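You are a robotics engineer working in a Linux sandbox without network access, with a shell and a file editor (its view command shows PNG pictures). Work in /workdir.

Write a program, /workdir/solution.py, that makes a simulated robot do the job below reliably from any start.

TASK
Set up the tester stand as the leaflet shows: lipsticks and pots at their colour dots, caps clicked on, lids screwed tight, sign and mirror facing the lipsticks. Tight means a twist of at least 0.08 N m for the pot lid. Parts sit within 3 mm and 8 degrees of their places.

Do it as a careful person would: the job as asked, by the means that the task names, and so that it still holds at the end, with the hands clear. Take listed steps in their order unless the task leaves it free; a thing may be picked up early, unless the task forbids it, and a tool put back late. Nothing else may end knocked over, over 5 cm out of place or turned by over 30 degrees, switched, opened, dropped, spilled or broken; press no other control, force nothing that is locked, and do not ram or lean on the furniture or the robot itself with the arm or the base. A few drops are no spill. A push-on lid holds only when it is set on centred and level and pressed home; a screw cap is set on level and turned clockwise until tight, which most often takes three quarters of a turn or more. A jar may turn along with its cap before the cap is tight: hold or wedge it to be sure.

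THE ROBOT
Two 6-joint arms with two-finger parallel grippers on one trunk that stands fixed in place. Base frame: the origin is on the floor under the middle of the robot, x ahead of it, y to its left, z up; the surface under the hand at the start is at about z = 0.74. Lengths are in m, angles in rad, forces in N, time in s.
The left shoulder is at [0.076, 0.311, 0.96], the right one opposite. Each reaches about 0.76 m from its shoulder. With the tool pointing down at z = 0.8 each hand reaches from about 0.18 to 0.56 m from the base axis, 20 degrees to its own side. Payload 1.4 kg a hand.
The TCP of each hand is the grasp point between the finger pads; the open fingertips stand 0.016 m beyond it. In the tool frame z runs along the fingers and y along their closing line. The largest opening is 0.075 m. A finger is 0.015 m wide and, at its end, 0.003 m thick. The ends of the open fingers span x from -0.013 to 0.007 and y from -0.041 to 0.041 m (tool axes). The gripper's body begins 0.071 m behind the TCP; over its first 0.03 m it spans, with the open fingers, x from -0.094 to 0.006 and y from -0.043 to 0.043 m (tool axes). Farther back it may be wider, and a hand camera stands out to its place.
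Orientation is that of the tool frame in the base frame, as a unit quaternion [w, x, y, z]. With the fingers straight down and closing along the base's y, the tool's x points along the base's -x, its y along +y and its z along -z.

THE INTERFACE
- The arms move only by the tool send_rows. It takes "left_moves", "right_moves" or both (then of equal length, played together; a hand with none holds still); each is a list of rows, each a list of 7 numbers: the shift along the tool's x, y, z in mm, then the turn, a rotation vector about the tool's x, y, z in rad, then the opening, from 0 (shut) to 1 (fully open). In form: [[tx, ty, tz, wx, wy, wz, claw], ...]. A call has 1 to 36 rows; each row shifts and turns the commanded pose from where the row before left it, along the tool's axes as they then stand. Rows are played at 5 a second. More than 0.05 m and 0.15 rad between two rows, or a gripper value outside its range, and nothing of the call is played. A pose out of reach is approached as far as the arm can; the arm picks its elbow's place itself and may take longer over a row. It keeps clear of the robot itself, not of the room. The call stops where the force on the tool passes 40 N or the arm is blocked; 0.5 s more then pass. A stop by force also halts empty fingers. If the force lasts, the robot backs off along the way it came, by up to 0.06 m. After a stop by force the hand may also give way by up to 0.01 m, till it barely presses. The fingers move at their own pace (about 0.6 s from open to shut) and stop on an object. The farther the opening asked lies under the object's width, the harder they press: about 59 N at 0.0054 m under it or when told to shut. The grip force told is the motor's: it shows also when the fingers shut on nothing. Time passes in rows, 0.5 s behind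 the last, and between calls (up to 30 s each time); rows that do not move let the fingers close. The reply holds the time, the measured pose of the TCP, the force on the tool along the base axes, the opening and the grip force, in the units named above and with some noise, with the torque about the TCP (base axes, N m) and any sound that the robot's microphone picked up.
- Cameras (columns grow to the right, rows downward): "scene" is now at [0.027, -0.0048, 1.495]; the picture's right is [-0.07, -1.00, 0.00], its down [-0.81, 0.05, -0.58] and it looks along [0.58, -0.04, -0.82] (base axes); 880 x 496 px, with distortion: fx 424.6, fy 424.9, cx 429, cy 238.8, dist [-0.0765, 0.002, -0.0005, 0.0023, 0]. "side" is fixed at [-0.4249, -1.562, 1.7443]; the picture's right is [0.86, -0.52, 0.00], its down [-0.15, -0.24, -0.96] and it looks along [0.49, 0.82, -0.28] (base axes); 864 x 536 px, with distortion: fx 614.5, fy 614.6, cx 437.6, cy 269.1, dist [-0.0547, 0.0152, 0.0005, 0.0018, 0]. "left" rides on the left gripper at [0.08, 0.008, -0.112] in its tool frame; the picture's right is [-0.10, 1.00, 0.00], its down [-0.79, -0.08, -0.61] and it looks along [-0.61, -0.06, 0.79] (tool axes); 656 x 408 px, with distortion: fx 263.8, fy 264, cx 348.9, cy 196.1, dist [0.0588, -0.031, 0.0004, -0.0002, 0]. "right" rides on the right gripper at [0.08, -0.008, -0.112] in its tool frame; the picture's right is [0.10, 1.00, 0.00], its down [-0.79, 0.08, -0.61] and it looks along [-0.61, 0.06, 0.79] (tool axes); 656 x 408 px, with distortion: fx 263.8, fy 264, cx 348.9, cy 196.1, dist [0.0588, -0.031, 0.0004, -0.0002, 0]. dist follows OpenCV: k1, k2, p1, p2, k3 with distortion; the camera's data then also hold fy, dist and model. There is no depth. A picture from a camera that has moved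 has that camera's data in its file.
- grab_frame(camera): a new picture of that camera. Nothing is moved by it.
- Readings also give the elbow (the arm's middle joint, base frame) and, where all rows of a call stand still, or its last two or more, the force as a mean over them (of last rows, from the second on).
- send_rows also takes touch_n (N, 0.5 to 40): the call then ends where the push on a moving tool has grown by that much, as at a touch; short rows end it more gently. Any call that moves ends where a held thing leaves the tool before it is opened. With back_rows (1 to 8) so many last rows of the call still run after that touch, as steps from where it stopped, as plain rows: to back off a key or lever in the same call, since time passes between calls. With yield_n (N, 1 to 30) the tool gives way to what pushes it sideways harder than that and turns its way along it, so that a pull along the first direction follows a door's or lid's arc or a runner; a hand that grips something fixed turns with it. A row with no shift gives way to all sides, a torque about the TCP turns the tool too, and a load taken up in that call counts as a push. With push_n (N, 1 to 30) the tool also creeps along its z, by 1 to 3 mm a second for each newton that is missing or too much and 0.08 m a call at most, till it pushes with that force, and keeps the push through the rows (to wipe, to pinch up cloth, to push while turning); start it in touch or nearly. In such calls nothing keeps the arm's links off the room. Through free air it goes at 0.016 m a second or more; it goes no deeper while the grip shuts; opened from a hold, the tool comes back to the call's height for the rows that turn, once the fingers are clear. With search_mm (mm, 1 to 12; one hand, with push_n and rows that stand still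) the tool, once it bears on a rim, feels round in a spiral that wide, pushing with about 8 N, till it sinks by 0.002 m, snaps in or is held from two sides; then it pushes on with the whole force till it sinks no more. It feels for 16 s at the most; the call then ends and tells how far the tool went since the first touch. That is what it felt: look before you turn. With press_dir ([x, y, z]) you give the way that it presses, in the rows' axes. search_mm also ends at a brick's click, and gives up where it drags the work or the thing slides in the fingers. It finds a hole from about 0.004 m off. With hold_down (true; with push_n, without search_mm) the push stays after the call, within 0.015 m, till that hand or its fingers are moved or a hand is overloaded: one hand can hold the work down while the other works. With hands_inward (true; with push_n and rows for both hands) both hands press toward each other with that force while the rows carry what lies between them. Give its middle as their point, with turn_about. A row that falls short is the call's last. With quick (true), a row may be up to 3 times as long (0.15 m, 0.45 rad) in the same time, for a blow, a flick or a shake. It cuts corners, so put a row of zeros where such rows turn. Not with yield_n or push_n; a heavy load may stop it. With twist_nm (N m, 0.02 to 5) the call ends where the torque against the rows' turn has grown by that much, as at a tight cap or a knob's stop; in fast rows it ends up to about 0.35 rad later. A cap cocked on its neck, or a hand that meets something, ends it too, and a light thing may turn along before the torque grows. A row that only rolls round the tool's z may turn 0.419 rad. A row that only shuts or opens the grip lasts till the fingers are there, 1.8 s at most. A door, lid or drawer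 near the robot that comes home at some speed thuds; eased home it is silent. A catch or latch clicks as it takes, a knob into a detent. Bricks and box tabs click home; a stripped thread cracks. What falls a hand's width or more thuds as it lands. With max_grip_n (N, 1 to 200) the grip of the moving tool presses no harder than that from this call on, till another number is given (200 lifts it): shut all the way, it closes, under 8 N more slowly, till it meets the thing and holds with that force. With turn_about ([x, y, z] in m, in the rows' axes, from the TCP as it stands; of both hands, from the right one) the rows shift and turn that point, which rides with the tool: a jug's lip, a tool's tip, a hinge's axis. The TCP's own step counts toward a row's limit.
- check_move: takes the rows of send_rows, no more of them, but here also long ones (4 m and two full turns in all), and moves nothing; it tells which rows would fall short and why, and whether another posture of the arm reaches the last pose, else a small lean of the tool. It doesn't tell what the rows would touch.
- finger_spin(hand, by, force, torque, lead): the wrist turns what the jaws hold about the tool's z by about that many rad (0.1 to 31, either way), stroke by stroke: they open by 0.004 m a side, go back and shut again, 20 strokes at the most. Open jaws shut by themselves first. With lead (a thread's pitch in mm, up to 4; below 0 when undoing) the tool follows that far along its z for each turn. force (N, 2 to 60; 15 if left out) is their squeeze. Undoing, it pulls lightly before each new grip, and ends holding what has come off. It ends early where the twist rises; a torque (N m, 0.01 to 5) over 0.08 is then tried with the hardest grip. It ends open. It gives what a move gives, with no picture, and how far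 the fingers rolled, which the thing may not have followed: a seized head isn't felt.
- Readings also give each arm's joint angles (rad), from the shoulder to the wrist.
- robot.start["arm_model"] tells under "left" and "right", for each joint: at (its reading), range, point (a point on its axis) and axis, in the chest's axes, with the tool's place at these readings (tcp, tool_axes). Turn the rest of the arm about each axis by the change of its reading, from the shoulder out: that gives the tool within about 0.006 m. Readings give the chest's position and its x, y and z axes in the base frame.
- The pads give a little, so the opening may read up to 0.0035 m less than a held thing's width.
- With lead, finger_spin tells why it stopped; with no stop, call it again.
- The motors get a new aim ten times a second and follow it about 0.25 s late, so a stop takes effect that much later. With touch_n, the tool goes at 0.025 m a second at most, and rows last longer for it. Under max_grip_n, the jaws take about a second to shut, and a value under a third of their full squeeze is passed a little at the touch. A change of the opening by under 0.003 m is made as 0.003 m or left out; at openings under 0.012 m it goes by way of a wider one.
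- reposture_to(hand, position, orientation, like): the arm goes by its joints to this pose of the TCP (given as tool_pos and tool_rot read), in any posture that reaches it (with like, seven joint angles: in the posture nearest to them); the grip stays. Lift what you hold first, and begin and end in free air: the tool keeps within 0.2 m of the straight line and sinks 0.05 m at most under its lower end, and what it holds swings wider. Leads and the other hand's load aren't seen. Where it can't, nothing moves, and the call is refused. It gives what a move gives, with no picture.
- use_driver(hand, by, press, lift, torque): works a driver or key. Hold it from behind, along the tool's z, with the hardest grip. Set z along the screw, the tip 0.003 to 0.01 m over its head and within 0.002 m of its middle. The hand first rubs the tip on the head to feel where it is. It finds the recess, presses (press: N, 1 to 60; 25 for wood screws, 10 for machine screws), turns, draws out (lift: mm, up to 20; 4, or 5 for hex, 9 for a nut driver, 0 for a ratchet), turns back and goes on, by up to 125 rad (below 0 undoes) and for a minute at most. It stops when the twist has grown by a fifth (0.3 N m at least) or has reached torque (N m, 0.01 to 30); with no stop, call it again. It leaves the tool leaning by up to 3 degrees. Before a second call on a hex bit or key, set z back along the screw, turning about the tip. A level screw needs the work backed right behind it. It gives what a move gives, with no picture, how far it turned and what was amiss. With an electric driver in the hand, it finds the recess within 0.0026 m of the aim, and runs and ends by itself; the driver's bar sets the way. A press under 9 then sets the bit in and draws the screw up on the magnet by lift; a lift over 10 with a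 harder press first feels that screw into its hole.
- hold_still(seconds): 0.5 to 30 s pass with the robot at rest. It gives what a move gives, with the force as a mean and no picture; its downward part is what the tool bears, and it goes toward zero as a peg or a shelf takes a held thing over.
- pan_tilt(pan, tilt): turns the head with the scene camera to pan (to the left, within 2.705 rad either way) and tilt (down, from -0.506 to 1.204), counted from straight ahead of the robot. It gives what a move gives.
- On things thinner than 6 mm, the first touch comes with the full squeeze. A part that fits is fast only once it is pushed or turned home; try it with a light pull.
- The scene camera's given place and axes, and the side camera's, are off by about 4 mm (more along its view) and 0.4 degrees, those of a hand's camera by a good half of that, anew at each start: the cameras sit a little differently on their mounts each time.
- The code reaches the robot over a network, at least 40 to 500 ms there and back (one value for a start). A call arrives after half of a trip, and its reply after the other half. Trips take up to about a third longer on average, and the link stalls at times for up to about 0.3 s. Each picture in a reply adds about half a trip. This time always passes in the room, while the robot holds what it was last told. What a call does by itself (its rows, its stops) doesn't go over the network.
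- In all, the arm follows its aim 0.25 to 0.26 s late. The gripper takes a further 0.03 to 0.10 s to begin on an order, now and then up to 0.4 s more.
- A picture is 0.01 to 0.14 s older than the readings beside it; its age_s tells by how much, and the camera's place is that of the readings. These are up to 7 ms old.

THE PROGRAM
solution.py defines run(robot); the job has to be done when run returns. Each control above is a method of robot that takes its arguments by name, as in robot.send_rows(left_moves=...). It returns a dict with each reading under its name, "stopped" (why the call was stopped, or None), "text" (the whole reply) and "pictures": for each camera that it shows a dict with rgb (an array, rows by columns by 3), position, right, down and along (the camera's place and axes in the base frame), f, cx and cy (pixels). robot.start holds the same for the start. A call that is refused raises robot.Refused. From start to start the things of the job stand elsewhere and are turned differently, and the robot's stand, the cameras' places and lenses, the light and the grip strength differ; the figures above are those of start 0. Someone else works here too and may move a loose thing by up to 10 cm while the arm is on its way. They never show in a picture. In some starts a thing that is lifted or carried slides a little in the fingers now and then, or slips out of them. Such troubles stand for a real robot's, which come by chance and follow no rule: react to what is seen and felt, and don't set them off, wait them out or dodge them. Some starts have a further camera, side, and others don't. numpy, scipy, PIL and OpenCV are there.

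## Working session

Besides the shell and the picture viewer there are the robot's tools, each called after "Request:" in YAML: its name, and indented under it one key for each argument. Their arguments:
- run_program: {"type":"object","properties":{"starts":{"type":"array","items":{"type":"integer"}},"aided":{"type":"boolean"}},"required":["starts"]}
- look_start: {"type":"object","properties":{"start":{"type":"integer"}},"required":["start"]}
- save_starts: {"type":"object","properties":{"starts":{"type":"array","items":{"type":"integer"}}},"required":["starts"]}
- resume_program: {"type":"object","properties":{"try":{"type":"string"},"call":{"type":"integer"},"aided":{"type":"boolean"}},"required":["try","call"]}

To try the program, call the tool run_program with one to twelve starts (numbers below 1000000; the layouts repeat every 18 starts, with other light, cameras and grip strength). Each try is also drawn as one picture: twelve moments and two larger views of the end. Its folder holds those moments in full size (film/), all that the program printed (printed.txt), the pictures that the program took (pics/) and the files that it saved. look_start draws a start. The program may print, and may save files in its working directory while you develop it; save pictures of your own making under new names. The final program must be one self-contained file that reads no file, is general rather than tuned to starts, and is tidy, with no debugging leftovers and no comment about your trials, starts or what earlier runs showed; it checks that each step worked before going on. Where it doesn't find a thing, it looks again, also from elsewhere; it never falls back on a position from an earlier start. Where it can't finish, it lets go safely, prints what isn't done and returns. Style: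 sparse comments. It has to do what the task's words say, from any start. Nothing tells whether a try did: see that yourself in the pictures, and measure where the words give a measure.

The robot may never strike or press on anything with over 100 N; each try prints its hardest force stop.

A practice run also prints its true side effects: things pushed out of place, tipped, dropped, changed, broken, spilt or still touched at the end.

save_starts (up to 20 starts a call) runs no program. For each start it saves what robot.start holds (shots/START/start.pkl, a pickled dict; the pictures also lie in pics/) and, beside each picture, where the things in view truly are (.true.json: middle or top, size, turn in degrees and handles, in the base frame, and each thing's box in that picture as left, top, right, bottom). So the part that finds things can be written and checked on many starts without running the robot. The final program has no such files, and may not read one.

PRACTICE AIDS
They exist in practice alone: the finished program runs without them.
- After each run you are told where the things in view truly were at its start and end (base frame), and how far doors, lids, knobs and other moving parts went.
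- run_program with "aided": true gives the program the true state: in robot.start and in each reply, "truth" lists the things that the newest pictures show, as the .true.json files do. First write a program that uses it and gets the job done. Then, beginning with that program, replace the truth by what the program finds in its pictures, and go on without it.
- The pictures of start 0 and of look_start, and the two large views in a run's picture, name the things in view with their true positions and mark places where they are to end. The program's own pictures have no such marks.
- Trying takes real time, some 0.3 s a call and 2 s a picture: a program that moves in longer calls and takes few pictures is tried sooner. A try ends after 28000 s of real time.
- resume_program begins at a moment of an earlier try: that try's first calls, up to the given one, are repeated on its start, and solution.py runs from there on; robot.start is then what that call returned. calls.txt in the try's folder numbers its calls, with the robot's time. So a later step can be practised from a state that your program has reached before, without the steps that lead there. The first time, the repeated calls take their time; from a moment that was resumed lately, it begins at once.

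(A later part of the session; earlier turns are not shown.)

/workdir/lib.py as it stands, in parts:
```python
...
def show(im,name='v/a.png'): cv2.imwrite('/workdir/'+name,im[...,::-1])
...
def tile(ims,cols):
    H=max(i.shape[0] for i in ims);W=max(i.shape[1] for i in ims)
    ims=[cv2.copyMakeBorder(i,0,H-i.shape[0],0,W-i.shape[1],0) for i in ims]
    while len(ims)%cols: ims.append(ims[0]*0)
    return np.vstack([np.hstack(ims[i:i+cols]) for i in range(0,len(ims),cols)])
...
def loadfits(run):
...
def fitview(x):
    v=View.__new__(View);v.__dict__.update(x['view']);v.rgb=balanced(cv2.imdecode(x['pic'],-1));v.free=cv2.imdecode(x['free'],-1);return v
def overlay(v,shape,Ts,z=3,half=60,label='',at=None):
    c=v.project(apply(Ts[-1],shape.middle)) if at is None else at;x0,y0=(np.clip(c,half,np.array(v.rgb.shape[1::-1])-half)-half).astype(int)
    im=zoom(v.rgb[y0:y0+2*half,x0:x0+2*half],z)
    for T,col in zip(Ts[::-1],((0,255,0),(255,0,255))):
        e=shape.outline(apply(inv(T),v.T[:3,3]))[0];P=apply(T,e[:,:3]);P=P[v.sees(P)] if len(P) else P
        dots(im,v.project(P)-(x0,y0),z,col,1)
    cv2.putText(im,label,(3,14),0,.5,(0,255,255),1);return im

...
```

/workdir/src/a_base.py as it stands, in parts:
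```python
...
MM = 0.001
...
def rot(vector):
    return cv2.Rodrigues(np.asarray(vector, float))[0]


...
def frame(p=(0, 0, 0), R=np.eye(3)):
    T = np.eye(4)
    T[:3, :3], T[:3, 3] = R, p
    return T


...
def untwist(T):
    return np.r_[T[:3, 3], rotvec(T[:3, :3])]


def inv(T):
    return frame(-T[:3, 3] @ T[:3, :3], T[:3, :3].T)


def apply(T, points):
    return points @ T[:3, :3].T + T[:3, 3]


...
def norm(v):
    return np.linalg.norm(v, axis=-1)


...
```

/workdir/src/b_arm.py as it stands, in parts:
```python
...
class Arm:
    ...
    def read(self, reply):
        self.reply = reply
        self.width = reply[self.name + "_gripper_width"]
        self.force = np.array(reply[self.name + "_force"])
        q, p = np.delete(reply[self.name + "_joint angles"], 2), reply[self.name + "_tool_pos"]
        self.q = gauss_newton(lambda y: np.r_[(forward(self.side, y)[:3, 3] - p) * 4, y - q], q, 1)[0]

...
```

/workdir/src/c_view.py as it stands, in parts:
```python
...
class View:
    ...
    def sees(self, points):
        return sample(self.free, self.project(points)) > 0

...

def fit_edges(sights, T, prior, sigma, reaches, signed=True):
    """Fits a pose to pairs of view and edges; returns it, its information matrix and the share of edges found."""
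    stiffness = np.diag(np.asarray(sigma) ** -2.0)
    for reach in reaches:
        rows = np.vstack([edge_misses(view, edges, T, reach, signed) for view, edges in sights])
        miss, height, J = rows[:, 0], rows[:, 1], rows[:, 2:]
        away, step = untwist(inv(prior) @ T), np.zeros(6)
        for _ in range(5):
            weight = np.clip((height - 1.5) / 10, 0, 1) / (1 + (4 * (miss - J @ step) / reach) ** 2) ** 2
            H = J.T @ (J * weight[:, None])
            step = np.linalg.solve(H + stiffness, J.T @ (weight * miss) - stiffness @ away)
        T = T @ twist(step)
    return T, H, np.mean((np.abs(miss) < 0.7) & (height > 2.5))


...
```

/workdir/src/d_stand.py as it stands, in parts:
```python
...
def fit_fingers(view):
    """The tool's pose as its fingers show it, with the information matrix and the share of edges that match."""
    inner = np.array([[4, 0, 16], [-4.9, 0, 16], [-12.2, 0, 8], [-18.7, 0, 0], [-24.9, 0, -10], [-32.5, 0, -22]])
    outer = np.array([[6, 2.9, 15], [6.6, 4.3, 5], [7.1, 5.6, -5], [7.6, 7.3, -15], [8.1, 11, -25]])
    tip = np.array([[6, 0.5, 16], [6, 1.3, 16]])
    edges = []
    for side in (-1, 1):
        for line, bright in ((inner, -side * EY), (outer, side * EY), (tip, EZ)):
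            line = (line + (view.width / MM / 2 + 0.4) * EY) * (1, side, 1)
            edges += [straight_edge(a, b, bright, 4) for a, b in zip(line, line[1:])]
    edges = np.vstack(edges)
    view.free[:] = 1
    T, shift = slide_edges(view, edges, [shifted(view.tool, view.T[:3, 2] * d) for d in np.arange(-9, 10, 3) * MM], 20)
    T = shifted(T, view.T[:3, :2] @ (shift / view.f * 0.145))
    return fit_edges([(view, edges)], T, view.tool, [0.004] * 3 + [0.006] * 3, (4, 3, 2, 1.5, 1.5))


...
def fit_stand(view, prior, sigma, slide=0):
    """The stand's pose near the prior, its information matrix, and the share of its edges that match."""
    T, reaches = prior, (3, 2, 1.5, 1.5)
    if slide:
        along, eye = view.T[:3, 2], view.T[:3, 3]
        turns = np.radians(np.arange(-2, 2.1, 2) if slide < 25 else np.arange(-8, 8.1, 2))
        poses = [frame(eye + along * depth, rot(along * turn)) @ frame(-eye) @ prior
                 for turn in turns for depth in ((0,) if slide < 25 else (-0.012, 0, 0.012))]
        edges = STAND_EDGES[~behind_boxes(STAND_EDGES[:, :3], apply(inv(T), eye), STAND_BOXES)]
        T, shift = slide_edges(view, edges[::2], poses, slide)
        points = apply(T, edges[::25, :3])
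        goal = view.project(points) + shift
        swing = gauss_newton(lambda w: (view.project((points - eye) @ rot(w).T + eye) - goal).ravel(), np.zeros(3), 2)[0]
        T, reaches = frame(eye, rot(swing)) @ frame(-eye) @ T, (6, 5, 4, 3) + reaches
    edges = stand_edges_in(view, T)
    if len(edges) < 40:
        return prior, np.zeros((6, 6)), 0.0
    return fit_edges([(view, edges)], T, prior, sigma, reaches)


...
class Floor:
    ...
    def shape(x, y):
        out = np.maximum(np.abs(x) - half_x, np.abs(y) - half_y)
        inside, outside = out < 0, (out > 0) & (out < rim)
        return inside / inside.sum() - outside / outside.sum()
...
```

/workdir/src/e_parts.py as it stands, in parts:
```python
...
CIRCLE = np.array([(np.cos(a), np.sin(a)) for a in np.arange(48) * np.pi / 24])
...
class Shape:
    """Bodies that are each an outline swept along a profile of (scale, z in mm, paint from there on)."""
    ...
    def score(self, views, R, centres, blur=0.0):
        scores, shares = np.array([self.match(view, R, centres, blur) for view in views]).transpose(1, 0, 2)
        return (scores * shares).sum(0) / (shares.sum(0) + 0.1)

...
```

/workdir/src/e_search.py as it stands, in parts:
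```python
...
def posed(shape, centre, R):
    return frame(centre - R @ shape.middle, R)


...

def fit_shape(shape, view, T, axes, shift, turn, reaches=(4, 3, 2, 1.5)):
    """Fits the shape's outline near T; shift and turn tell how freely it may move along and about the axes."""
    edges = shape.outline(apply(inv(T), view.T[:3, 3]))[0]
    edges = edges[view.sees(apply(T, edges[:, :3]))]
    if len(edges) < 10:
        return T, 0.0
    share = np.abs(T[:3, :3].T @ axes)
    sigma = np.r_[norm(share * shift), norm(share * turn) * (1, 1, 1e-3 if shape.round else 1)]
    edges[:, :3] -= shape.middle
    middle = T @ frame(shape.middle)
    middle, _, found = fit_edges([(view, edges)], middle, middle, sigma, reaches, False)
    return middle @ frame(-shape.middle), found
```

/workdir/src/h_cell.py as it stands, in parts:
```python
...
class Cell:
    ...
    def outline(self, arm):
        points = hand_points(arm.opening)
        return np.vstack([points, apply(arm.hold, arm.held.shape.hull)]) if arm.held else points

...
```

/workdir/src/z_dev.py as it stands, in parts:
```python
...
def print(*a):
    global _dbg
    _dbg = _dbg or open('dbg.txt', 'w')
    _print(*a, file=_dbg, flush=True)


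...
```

View /workdir/v/a.png

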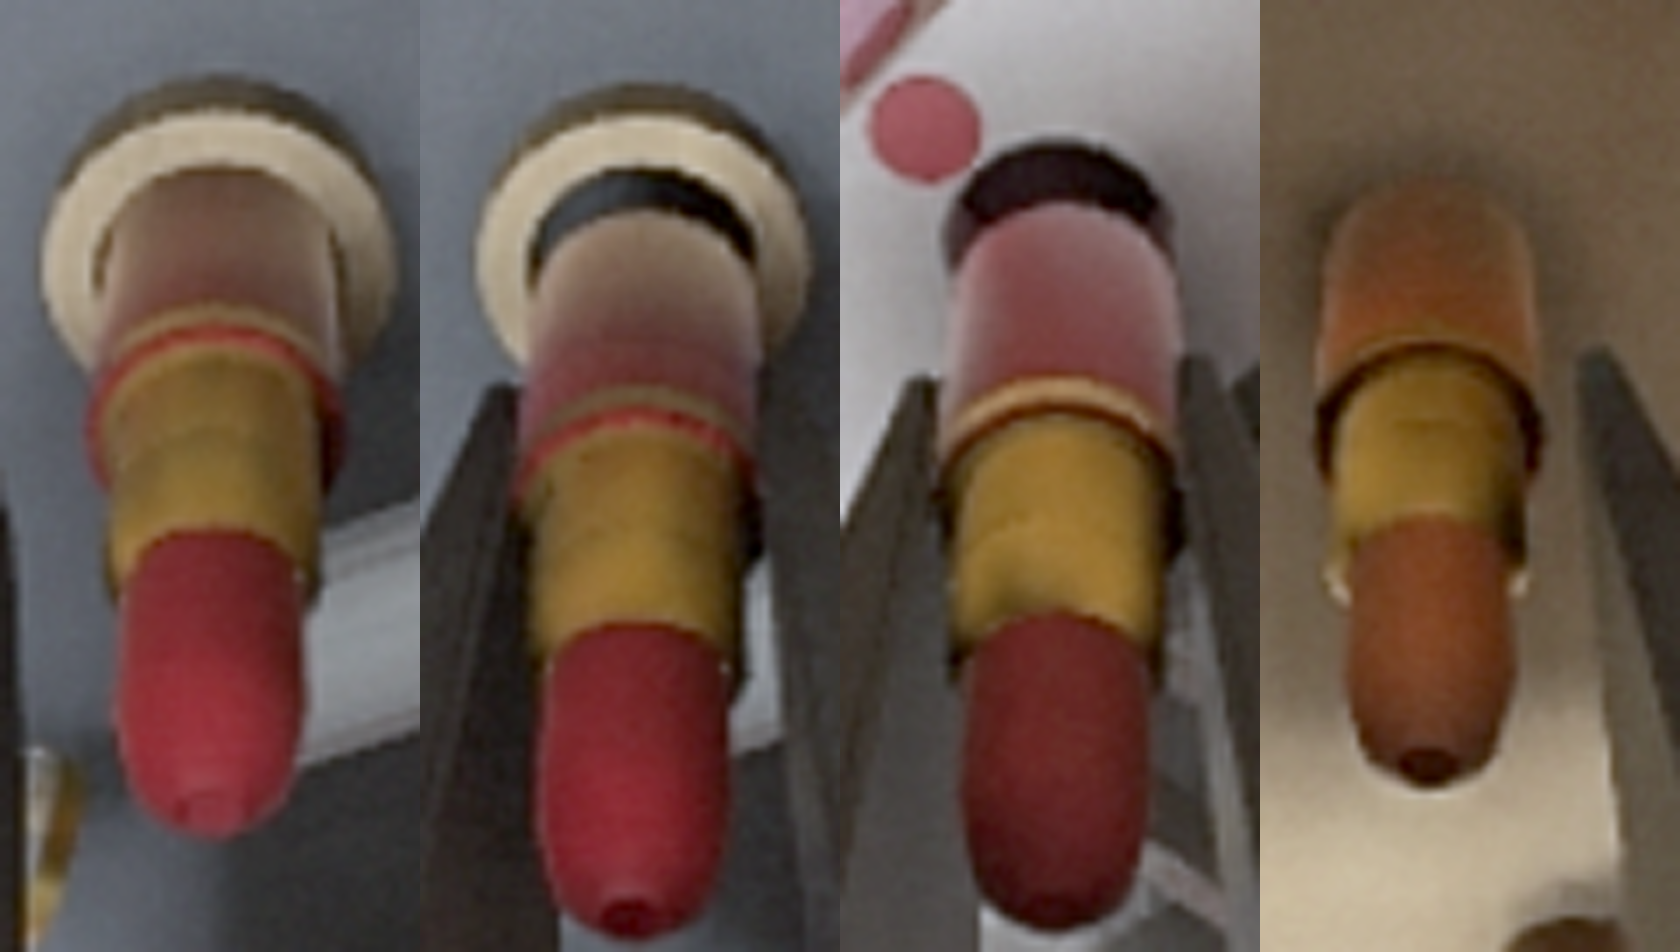

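```bash
cd /workdir; python - <<'E'
p='src/e_search.py';s=open(p).read()
a=s.index("def fit_shape(")
s=s[:a]+'''def fit_shape(shape, view, prior, axes, shift, turn):
    """The pose near the prior that the view shows, and its score. Shift and turn tell how freely the shape may
    move along and about the axes."""
    shifts = np.array(list(itertools.product(*(np.arange(-8, 8.1) * MM if s > 0.0015 else [0] for s in shift)))) @ axes.T
    freest, centre, options = np.argmax(turn), apply(prior, shape.middle), []
    for angle in np.arange(-3, 4) * 0.05 if turn[freest] > 0.02 else [0]:
        R = rot(axes[:, freest] * angle) @ prior[:3, :3]
        scores = shape.score([view], R, centre + shifts) - 5 * norm(shifts) - 0.3 * abs(angle)
        options.append((scores.max(), posed(shape, centre + shifts[scores.argmax()], R)))
    T = max(options, key=lambda option: option[0])[1]
    edges, paints = shape.outline(apply(inv(T), view.T[:3, 3]))
    edges = edges[view.sees(apply(T, edges[:, :3])) & (paints >= 0)]
    if len(edges) < 10:
        return prior, 0.0
    edges[:, :3] -= shape.middle
    ways = np.kron(np.eye(2), prior[:3, :3].T @ axes)
    stiffness = ways @ np.diag(np.r_[shift, turn] ** -2.0) @ ways.T + np.diag([0] * 5 + [1e8 * shape.round])
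    middle = frame(shape.middle)
    T = fit_edges([(view, edges)], T @ middle, prior @ middle, stiffness, (2.5, 2, 1.5, 1.5), False)[0] @ inv(middle)
    return T, shape.score([view], T[:3, :3], apply(T, shape.middle[None]))[0]
'''
open(p,'w').write(s)
p='src/c_view.py';s=open(p).read()
s=s.replace("def fit_edges(sights, T, prior, sigma, reaches","def fit_edges(sights, T, prior, stiffness, reaches").replace("    stiffness = np.diag(np.asarray(sigma) ** -2.0)\n","")
s=s.replace("def fit_edges(","def firmness(sigma):\n    return np.diag(np.asarray(sigma) ** -2.0)\n\n\ndef fit_edges(")
open(p,'w').write(s)
p='src/d_stand.py';s=open(p).read()
s=s.replace("view.tool, [0.004] * 3 + [0.006] * 3, (4","view.tool, firmness([0.004] * 3 + [0.006] * 3), (4").replace("T, prior, sigma, reaches)","T, prior, firmness(sigma), reaches)")
open(p,'w').write(s)
E
sed -i 's/np.diag(np.r_\[shift, turn\] \*\* -2.0)/firmness(np.r_[shift, turn])/' src/e_search.py
python - <<'E'
import json
for t in json.load(open('/workdir/shots/0/pics/000_scene.true.json'))['things']: print(t['name'],t['size'])
E
cat > t.py <<'E'
from lib import *
def lip(shade,rb=9.1,rs=7.4,zs=48,rt=5.7):
    return Shape((CIRCLE, [(0, 0, shade), (rb, 0, shade), (rb, 30, "gold"), (rs, 30, "gold"), (rs, zs, "gold"),
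                           (rt, zs, shade), (rt, 60, shade), (rt*.85, 64.5, shade), (2, 68, shade), (0, 68)]))
F=loadfits('015');ims=[]
for x in (F[0],F[1],F[2],F[3],F[6],F[-1]):
    v=fitview(x);sh=lip(x['name'].split()[0])
    if x['who']=='see_hold': T,sc=fit_shape(sh,v,x['T0'],v.tool[:3,:3],(.004,.0003,.0015),(.004,.05,.004))
    else: T,sc=fit_shape(sh,v,x['T0'],np.eye(3),(.004,.004,.001),(.008,.008,.01))
    print(x['who'],round(sc,2),(untwist(inv(v.tool)@T@inv(x['T0'])@v.tool)*1e3).round(1))
    v.rgb=np.uint8(255*(v.rgb/255)**.7)
    ims.append(overlay(v,sh,[T],7,64)[:,290:610])
show(tile(ims,6))
E
python t.py
```

```text
tester stand [0.28, 0.15, 0.04]
tester lipstick [0.019, 0.019, 0.068]
tester lipstick [0.019, 0.019, 0.068]
tester lipstick [0.019, 0.019, 0.068]
tester lipstick [0.019, 0.019, 0.068]
tester lipstick [0.019, 0.019, 0.068]
cream pot [0.036, 0.036, 0.036]
cream pot [0.036, 0.036, 0.036]
cream pot [0.036, 0.036, 0.036]
swab cup [0.034, 0.034, 0.069]
tester sign [0.15, 0.004, 0.1]
tester mirror [0.08, 0.004, 0.1]
lipstick cap [0.02, 0.02, 0.043]
lipstick cap [0.02, 0.02, 0.043]
lipstick cap [0.02, 0.02, 0.043]
lipstick cap [0.02, 0.02, 0.043]
sharpen 0.39 [ 0.   0.5 -0.1 -0.2 -0.2 -0. ]
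sharpen 0.54 [-0.3 -1.2 -0.3 -1.9  0.2  0.1]
see_hold 0.45 [-6.8  0.  -0.9 -0.1 26.7  0. ]
see_hold 0.37 [-6.6 -0.  -0.7 -0.2 12.6 -0. ]
place 0.5 [-2.  -0.2 -0.2 -1.3  0.   0. ]
sharpen 0.38 [ 0.8 -4.2 -0.2 -1.2  0.8 -0. ]
```

View /workdir/v/a.png

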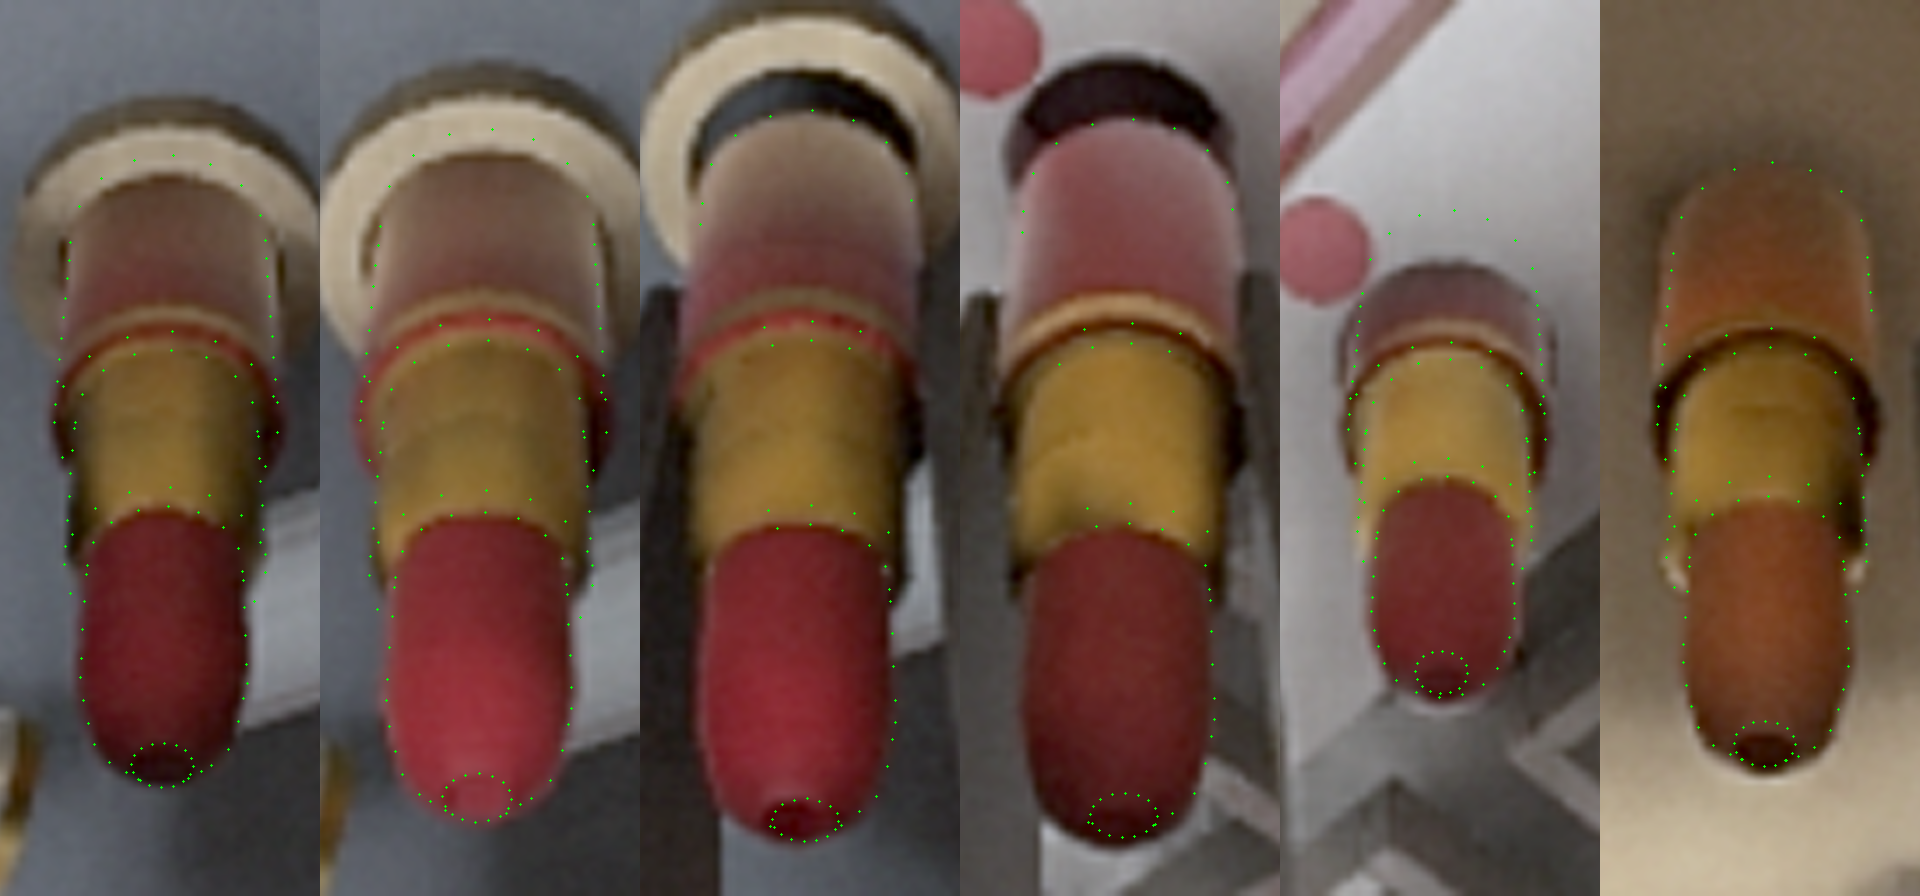

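```bash
cd /workdir; ls; wc -l src/*.py; cat build.sh; cat src/a_base.py src/b_arm.py
```

```text
all8.sh
build.sh
calX.npy
colours.pkl
dims.py
exp
explib.py
jl.py
kin.py
lib.py
mont.py
o1.txt
o2.txt
old
ov.py
pics
pv.py
recal.pkl
rp.py
runs
shots
sightings.pkl
solution.py
src
standfit.pkl
standfit.py
standfit2.pkl
start0
t.py
t10.py
t11.py
t12.py
t13.py
t2.py
t3.py
t4.py
t5.py
t6.py
t7.py
t8.py
t9.py
v
views.pkl
vis0.py
   90 src/a_base.py
  178 src/b_arm.py
  169 src/c_view.py
  157 src/d_stand.py
  210 src/e_parts.py
  154 src/e_search.py
   53 src/f_space.py
  160 src/g_kinds.py
  151 src/h_cell.py
  161 src/i_plan.py
   52 src/j_stand.py
  177 src/k_job.py
   90 src/z_dev.py
 1802 total
#!/bin/bash
# build.sh [experiment file]: assembles solution.py
cd /workdir; cat src/[a-y]_*.py $1 src/z_dev.py > solution.py; python -c "import ast;ast.parse(open('solution.py').read())"
"""Sets up the tester stand: pots and lids, swab cup, lipsticks and caps, mirror and sign."""
import copy
import functools
import itertools

import cv2
import numpy as np
from scipy.spatial import ConvexHull
from scipy.spatial.transform import Rotation

cv2.setNumThreads(1)

MM = 0.001
TABLE = 0.74
EX, EY, EZ = np.eye(3)


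class Setback(Exception):
    """A step did not work and can be tried again."""


# ---------------------------------------------------------------- geometry

def rot(vector):
    return cv2.Rodrigues(np.asarray(vector, float))[0]


def rotvec(R):
    return Rotation.from_matrix(R).as_rotvec()


def frame(p=(0, 0, 0), R=np.eye(3)):
    T = np.eye(4)
    T[:3, :3], T[:3, 3] = R, p
    return T


def twist(x):
    return frame(x[:3], rot(x[3:]))


def untwist(T):
    return np.r_[T[:3, 3], rotvec(T[:3, :3])]


def inv(T):
    return frame(-T[:3, 3] @ T[:3, :3], T[:3, :3].T)


def apply(T, points):
    return points @ T[:3, :3].T + T[:3, 3]


def shifted(T, by):
    return frame(T[:3, 3] + by, T[:3, :3])


def upright(x, y, z, yaw=0.0):
    return frame((x, y, z), rot(yaw * EZ))


def heading(v):
    return np.arctan2(v[1], v[0])


def wrap(angle, period=2 * np.pi):
    return (angle + period / 2) % period - period / 2


def norm(v):
    return np.linalg.norm(v, axis=-1)


def unit(v):
    return v / np.maximum(norm(v), 1e-12)[..., None]


def pointing(azimuth, tilt, roll=0.0):
    """Tool axes with the fingers leaning from straight down toward the azimuth."""
    return rot(azimuth * EZ) @ rot((np.pi - tilt) * EY) @ rot(roll * EZ)


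def gauss_newton(residual, x, steps):
    for _ in range(steps):
        r = residual(x)
        J = np.stack([(residual(x + 1e-6 * e) - r) / 1e-6 for e in np.eye(len(x))], 1)
        x = x - np.linalg.lstsq(J, r, rcond=None)[0]
    return x, J


# ---------------------------------------------------------------- arms

UPPER, FORE, ELBOW = 0.264, np.hypot(0.245, 0.06), np.arctan2(0.06, 0.245)
WRIST_TO_TCP = frame((0.1663, 0, -0.044), rot(np.pi / 2 * EY))
Q_LOW = np.array([-2.2, -1.48, 0.56, -1.49, 0.09, -2.0])
Q_HIGH = np.array([2.2, 2.0, 2.98, 1.49, 3.05, 2.0])
Q_MIDDLE = np.array([0.3, 0.65, 1.4, 0.9, 1.57, 0])
LAG = np.array([[-7, -30, -24, -17, -14, -14], [7, 23, 16, 17, 14, 14]]) * 1e-3
BACKLASH = np.array([3.5, 1.1, 0.3, 0.6, 1.9, 1.3]) * 1e-3
# joint offsets, joint gains, shift of the tool, lean of the shoulder, shift and turn of the camera
CALIBRATION_MEAN = np.array([0, 10, -10, 8, 0, 0, 0, 6, -1, -7, -1, 3, 2, 0, 0, 2, -15, 0, 0, 0, -2, 2, 1]) * 1e-3
CALIBRATION_SIGMA = np.array([12, 10, 18, 48, 32, 36, 4, 6, 5, 4, 5, 3, 6, 6, 2, 7, 7, 2, 3, 3, 4, 4, 4]) * 1e-3
OPEN = 0.075
FAST, SLOW, CREEP = 0.036, 0.012, 0.003


def forward(side, q):
    T = frame((0.06, -0.3 * side, 0.96), rot(side * q[0] * EZ)) @ frame(0.02 * EX, rot(q[1] * EY))
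    T = T @ frame(UPPER * EZ, rot((q[2] - np.pi / 2) * EY)) @ frame((0.245, 0, 0.06), rot(q[3] * EY))
    return T @ frame(0.074 * EX, rot(side * (np.pi / 2 - q[4]) * EZ) @ rot(side * q[5] * EX)) @ WRIST_TO_TCP


def backward(side, T):
    wrist = T @ inv(WRIST_TO_TCP)
    w = wrist[:3, 3] - (0.06, -0.3 * side, 0.96)
    azimuth = heading(w)
    R = rot(-azimuth * EZ) @ wrist[:3, :3]
    pitch, yaw = np.arctan2(-R[2, 0], R[0, 0]), np.arcsin(np.clip(R[1, 0], -1, 1))
    roll = np.arctan2(-R[1, 2], R[1, 1])
    x, z = np.hypot(w[0], w[1]) - 0.02 - 0.074 * np.cos(pitch), w[2] + 0.074 * np.sin(pitch)
    d = np.hypot(x, z)
    if not 0.08 < d < UPPER + FORE:
        return None
    shoulder = np.arctan2(x, z) - np.arccos((UPPER ** 2 + d * d - FORE ** 2) / (2 * UPPER * d))
    elbow = np.pi + ELBOW - np.arccos((UPPER ** 2 + FORE ** 2 - d * d) / (2 * UPPER * FORE))
    return np.array([side * azimuth, shoulder, elbow, pitch - shoulder - elbow + np.pi / 2,
                     np.pi / 2 - side * yaw, side * roll])


class Arm:
    """Joint-wise control that takes out the joints' friction, on a model calibrated by the hand camera."""

    def __init__(self, robot, name):
        self.robot, self.name = robot, name
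        self.side = s = -1 if name == "left" else 1
        axes = np.array([[0.0973 * s, 0.9953, 0], [-0.7869, 0.0769 * s, -0.6123], [-0.6094, 0.0596 * s, 0.7907]])
        self.nominal_mount = frame((0.08, -0.008 * s, -0.112), rot(rotvec(axes.T)))
        self.tune(CALIBRATION_MEAN)
        self.lag = LAG.copy()
        self.read(robot.start)
        self.command, self.opening = self.q.copy(), self.width
        self.held = None

    def read(self, reply):
        self.reply = reply
        self.width = reply[self.name + "_gripper_width"]
        self.force = np.array(reply[self.name + "_force"])
        q, p = np.delete(reply[self.name + "_joint angles"], 2), reply[self.name + "_tool_pos"]
        self.q = gauss_newton(lambda y: np.r_[(forward(self.side, y)[:3, 3] - p) * 4, y - q], q, 1)[0]

    def drag(self):
        return np.tanh((self.command - self.q) / 0.005)

    def tune(self, x):
        lean, middle = frame(R=rot(np.r_[x[15:17], 0])), forward(self.side, Q_MIDDLE)[:3, 3]
        self.shoulder = shifted(lean, middle + x[12:15] - apply(lean, forward(self.side, Q_MIDDLE + x[:6])[:3, 3]))
        self.x, self.mount = x, self.nominal_mount @ twist(x[17:])

    def model(self, q, drag):
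        return self.shoulder @ forward(self.side, q + self.x[:6] + self.x[6:12] * (q - Q_MIDDLE) - BACKLASH * drag)

    def pose(self):
        return self.model(self.q, self.drag())

    def joints(self, T):
        """The readings at which the tool truly has this pose, or None if it is out of reach."""
        q = backward(self.side, inv(self.shoulder) @ T)
        if q is None:
            return None
        q = (q - self.x[:6] + self.x[6:12] * Q_MIDDLE) / (1 + self.x[6:12])
        return q if (q > Q_LOW).all() and (q < Q_HIGH).all() else None

    def nearest(self, T):
        """Joints that bring the TCP to its place in T, with the least outward lean that this takes."""
        axis = unit(np.cross(T[:3, 3] - (0.06, -0.3 * self.side, 0), EZ))
        for lean in np.arange(0, 0.9, 0.015):
            q = self.joints(frame(T[:3, 3], rot(axis * lean) @ T[:3, :3]))
            if q is not None:
                return q
        raise Setback("a pose is out of reach")

    def send(self, commands, **options):
        """Plays one row for each joint command."""
        for first in range(0, len(commands), 36):
            chunk = commands[first:first + 36]
            poses = [forward(self.side, q) for q in [self.command, *chunk]]
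            claw = float(np.clip(self.opening / OPEN, 0, 1))
            rows = [(untwist(inv(a) @ b) * [1e3, 1e3, 1e3, 1, 1, 1]).tolist() + [claw]
                    for a, b in zip(poses, poses[1:])]
            reply = self.robot.send_rows(**{self.name + "_moves": rows}, **options)
            self.command = chunk[-1]
            self.read(reply)
            if reply["stopped"] or "out of reach" in reply["text"]:
                self.anchor()
                return reply["stopped"] or "the arm fell short"
        return None

    def anchor(self):
        """Makes the command known again after the robot has changed it by itself."""
        self.command = np.clip(self.q, Q_LOW - 0.2 * np.eye(6)[2], Q_HIGH)
        T = forward(self.side, self.command)
        self.read(self.robot.reposture_to(
            hand=self.name, position=T[:3, 3].tolist(), like=np.insert(self.command, 2, 0).tolist(),
            orientation=np.roll(Rotation.from_matrix(T[:3, :3]).as_quat(), 1).tolist()))

    def between(self, a, b, step, ease):
        A, B = forward(self.side, a), forward(self.side, b)
        rows = max(norm(B[:3, 3] - A[:3, 3]) / step, norm(rotvec(A[:3, :3].T @ B[:3, :3])) / min(0.12, step * 8),
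                   np.abs(b - a).max() / 0.16, 1e-3)
        at = np.linspace(0, 1, int(np.ceil(rows)) + 1)[1:]
        if ease:
            at = np.r_[at[:-1], 1 - at[0] * np.array([0.45, 0.15, 0.03, 0] if step == FAST else [0.3, 0])]
        return [a + (b - a) * t for t in at]

    def drive(self, path, step, free=True, **options):
        """Goes through joint targets; each joint is commanded ahead by what its friction takes."""
        commands, run = [self.command], np.zeros(6)
        last, lead = self.q, self.command - self.q
        for i, q in enumerate(path):
            moving = np.abs(q - last) > 1e-4
            ahead = np.where(moving, np.where(q > last, self.lag[1], self.lag[0]), lead)
            if step < FAST and np.abs(ahead - lead).max() > 0.01:
                commands.append(last + ahead)
            commands += self.between(commands[-1], q + ahead, step, i == len(path) - 1 and step > CREEP)
            run = np.where(run * (q - last) < 0, 0, run) + q - last
            last, lead = q, ahead
        stopped = self.send(commands[1:], **options)
        if free and step < FAST and not stopped:
            learn = np.array([run < -0.008, run > 0.008])
            self.lag += 0.7 * learn * np.clip(self.command - self.q - self.lag, -0.012, 0.012)
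            self.lag = np.clip(self.lag, LAG - 0.7 * LAG[1], LAG + 0.7 * LAG[1])
        return stopped

    def move(self, poses, step=FAST, **options):
        stopped = self.drive([self.nearest(T) for T in poses], step, **options)
        if stopped:
            raise Setback("the arm was stopped: " + stopped)

    def line(self, T, step=SLOW, run_up=None, **options):
        """Goes straight to T, or by way of T shifted by run_up; joints that would hardly move are left alone."""
        start = self.pose() if run_up is None else shifted(T, run_up)
        d = untwist(inv(start) @ T)
        count = int(norm(d[:3]) / 0.03 + norm(d[3:]) / 0.3) + 1
        path = np.array([self.nearest(start @ twist(d * i / count)) for i in range(run_up is None, count + 1)])
        path = np.where(np.ptp(path, axis=0) < 0.006, path[-1], path)
        change = path - (self.q - BACKLASH * self.drag())
        change[:, np.abs(change).max(0) < (0.002, 0.002, 0.002, 0.002, 0.002, 0.008)] = 0
        return self.drive(self.q + change, step, **options)

    def grip(self, opening, force=200, rows=1):
        self.opening = opening
        self.send([self.command] * rows, max_grip_n=force)
        return self.width

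    def look(self):
        for _ in range(3):
            view = View(self.robot.grab_frame(camera=self.name)["pictures"][self.name])
            if norm(untwist(inv(view.T) @ forward(self.side, self.q) @ self.nominal_mount)[3:]) < 0.009:
                break
            print("moving")
            self.send([self.command])
        view.q, view.drag, view.width = self.q, self.drag(), self.width
        view.tool = self.pose()
        view.T = view.tool @ self.mount
        view.hide_fingers()
        return view
```

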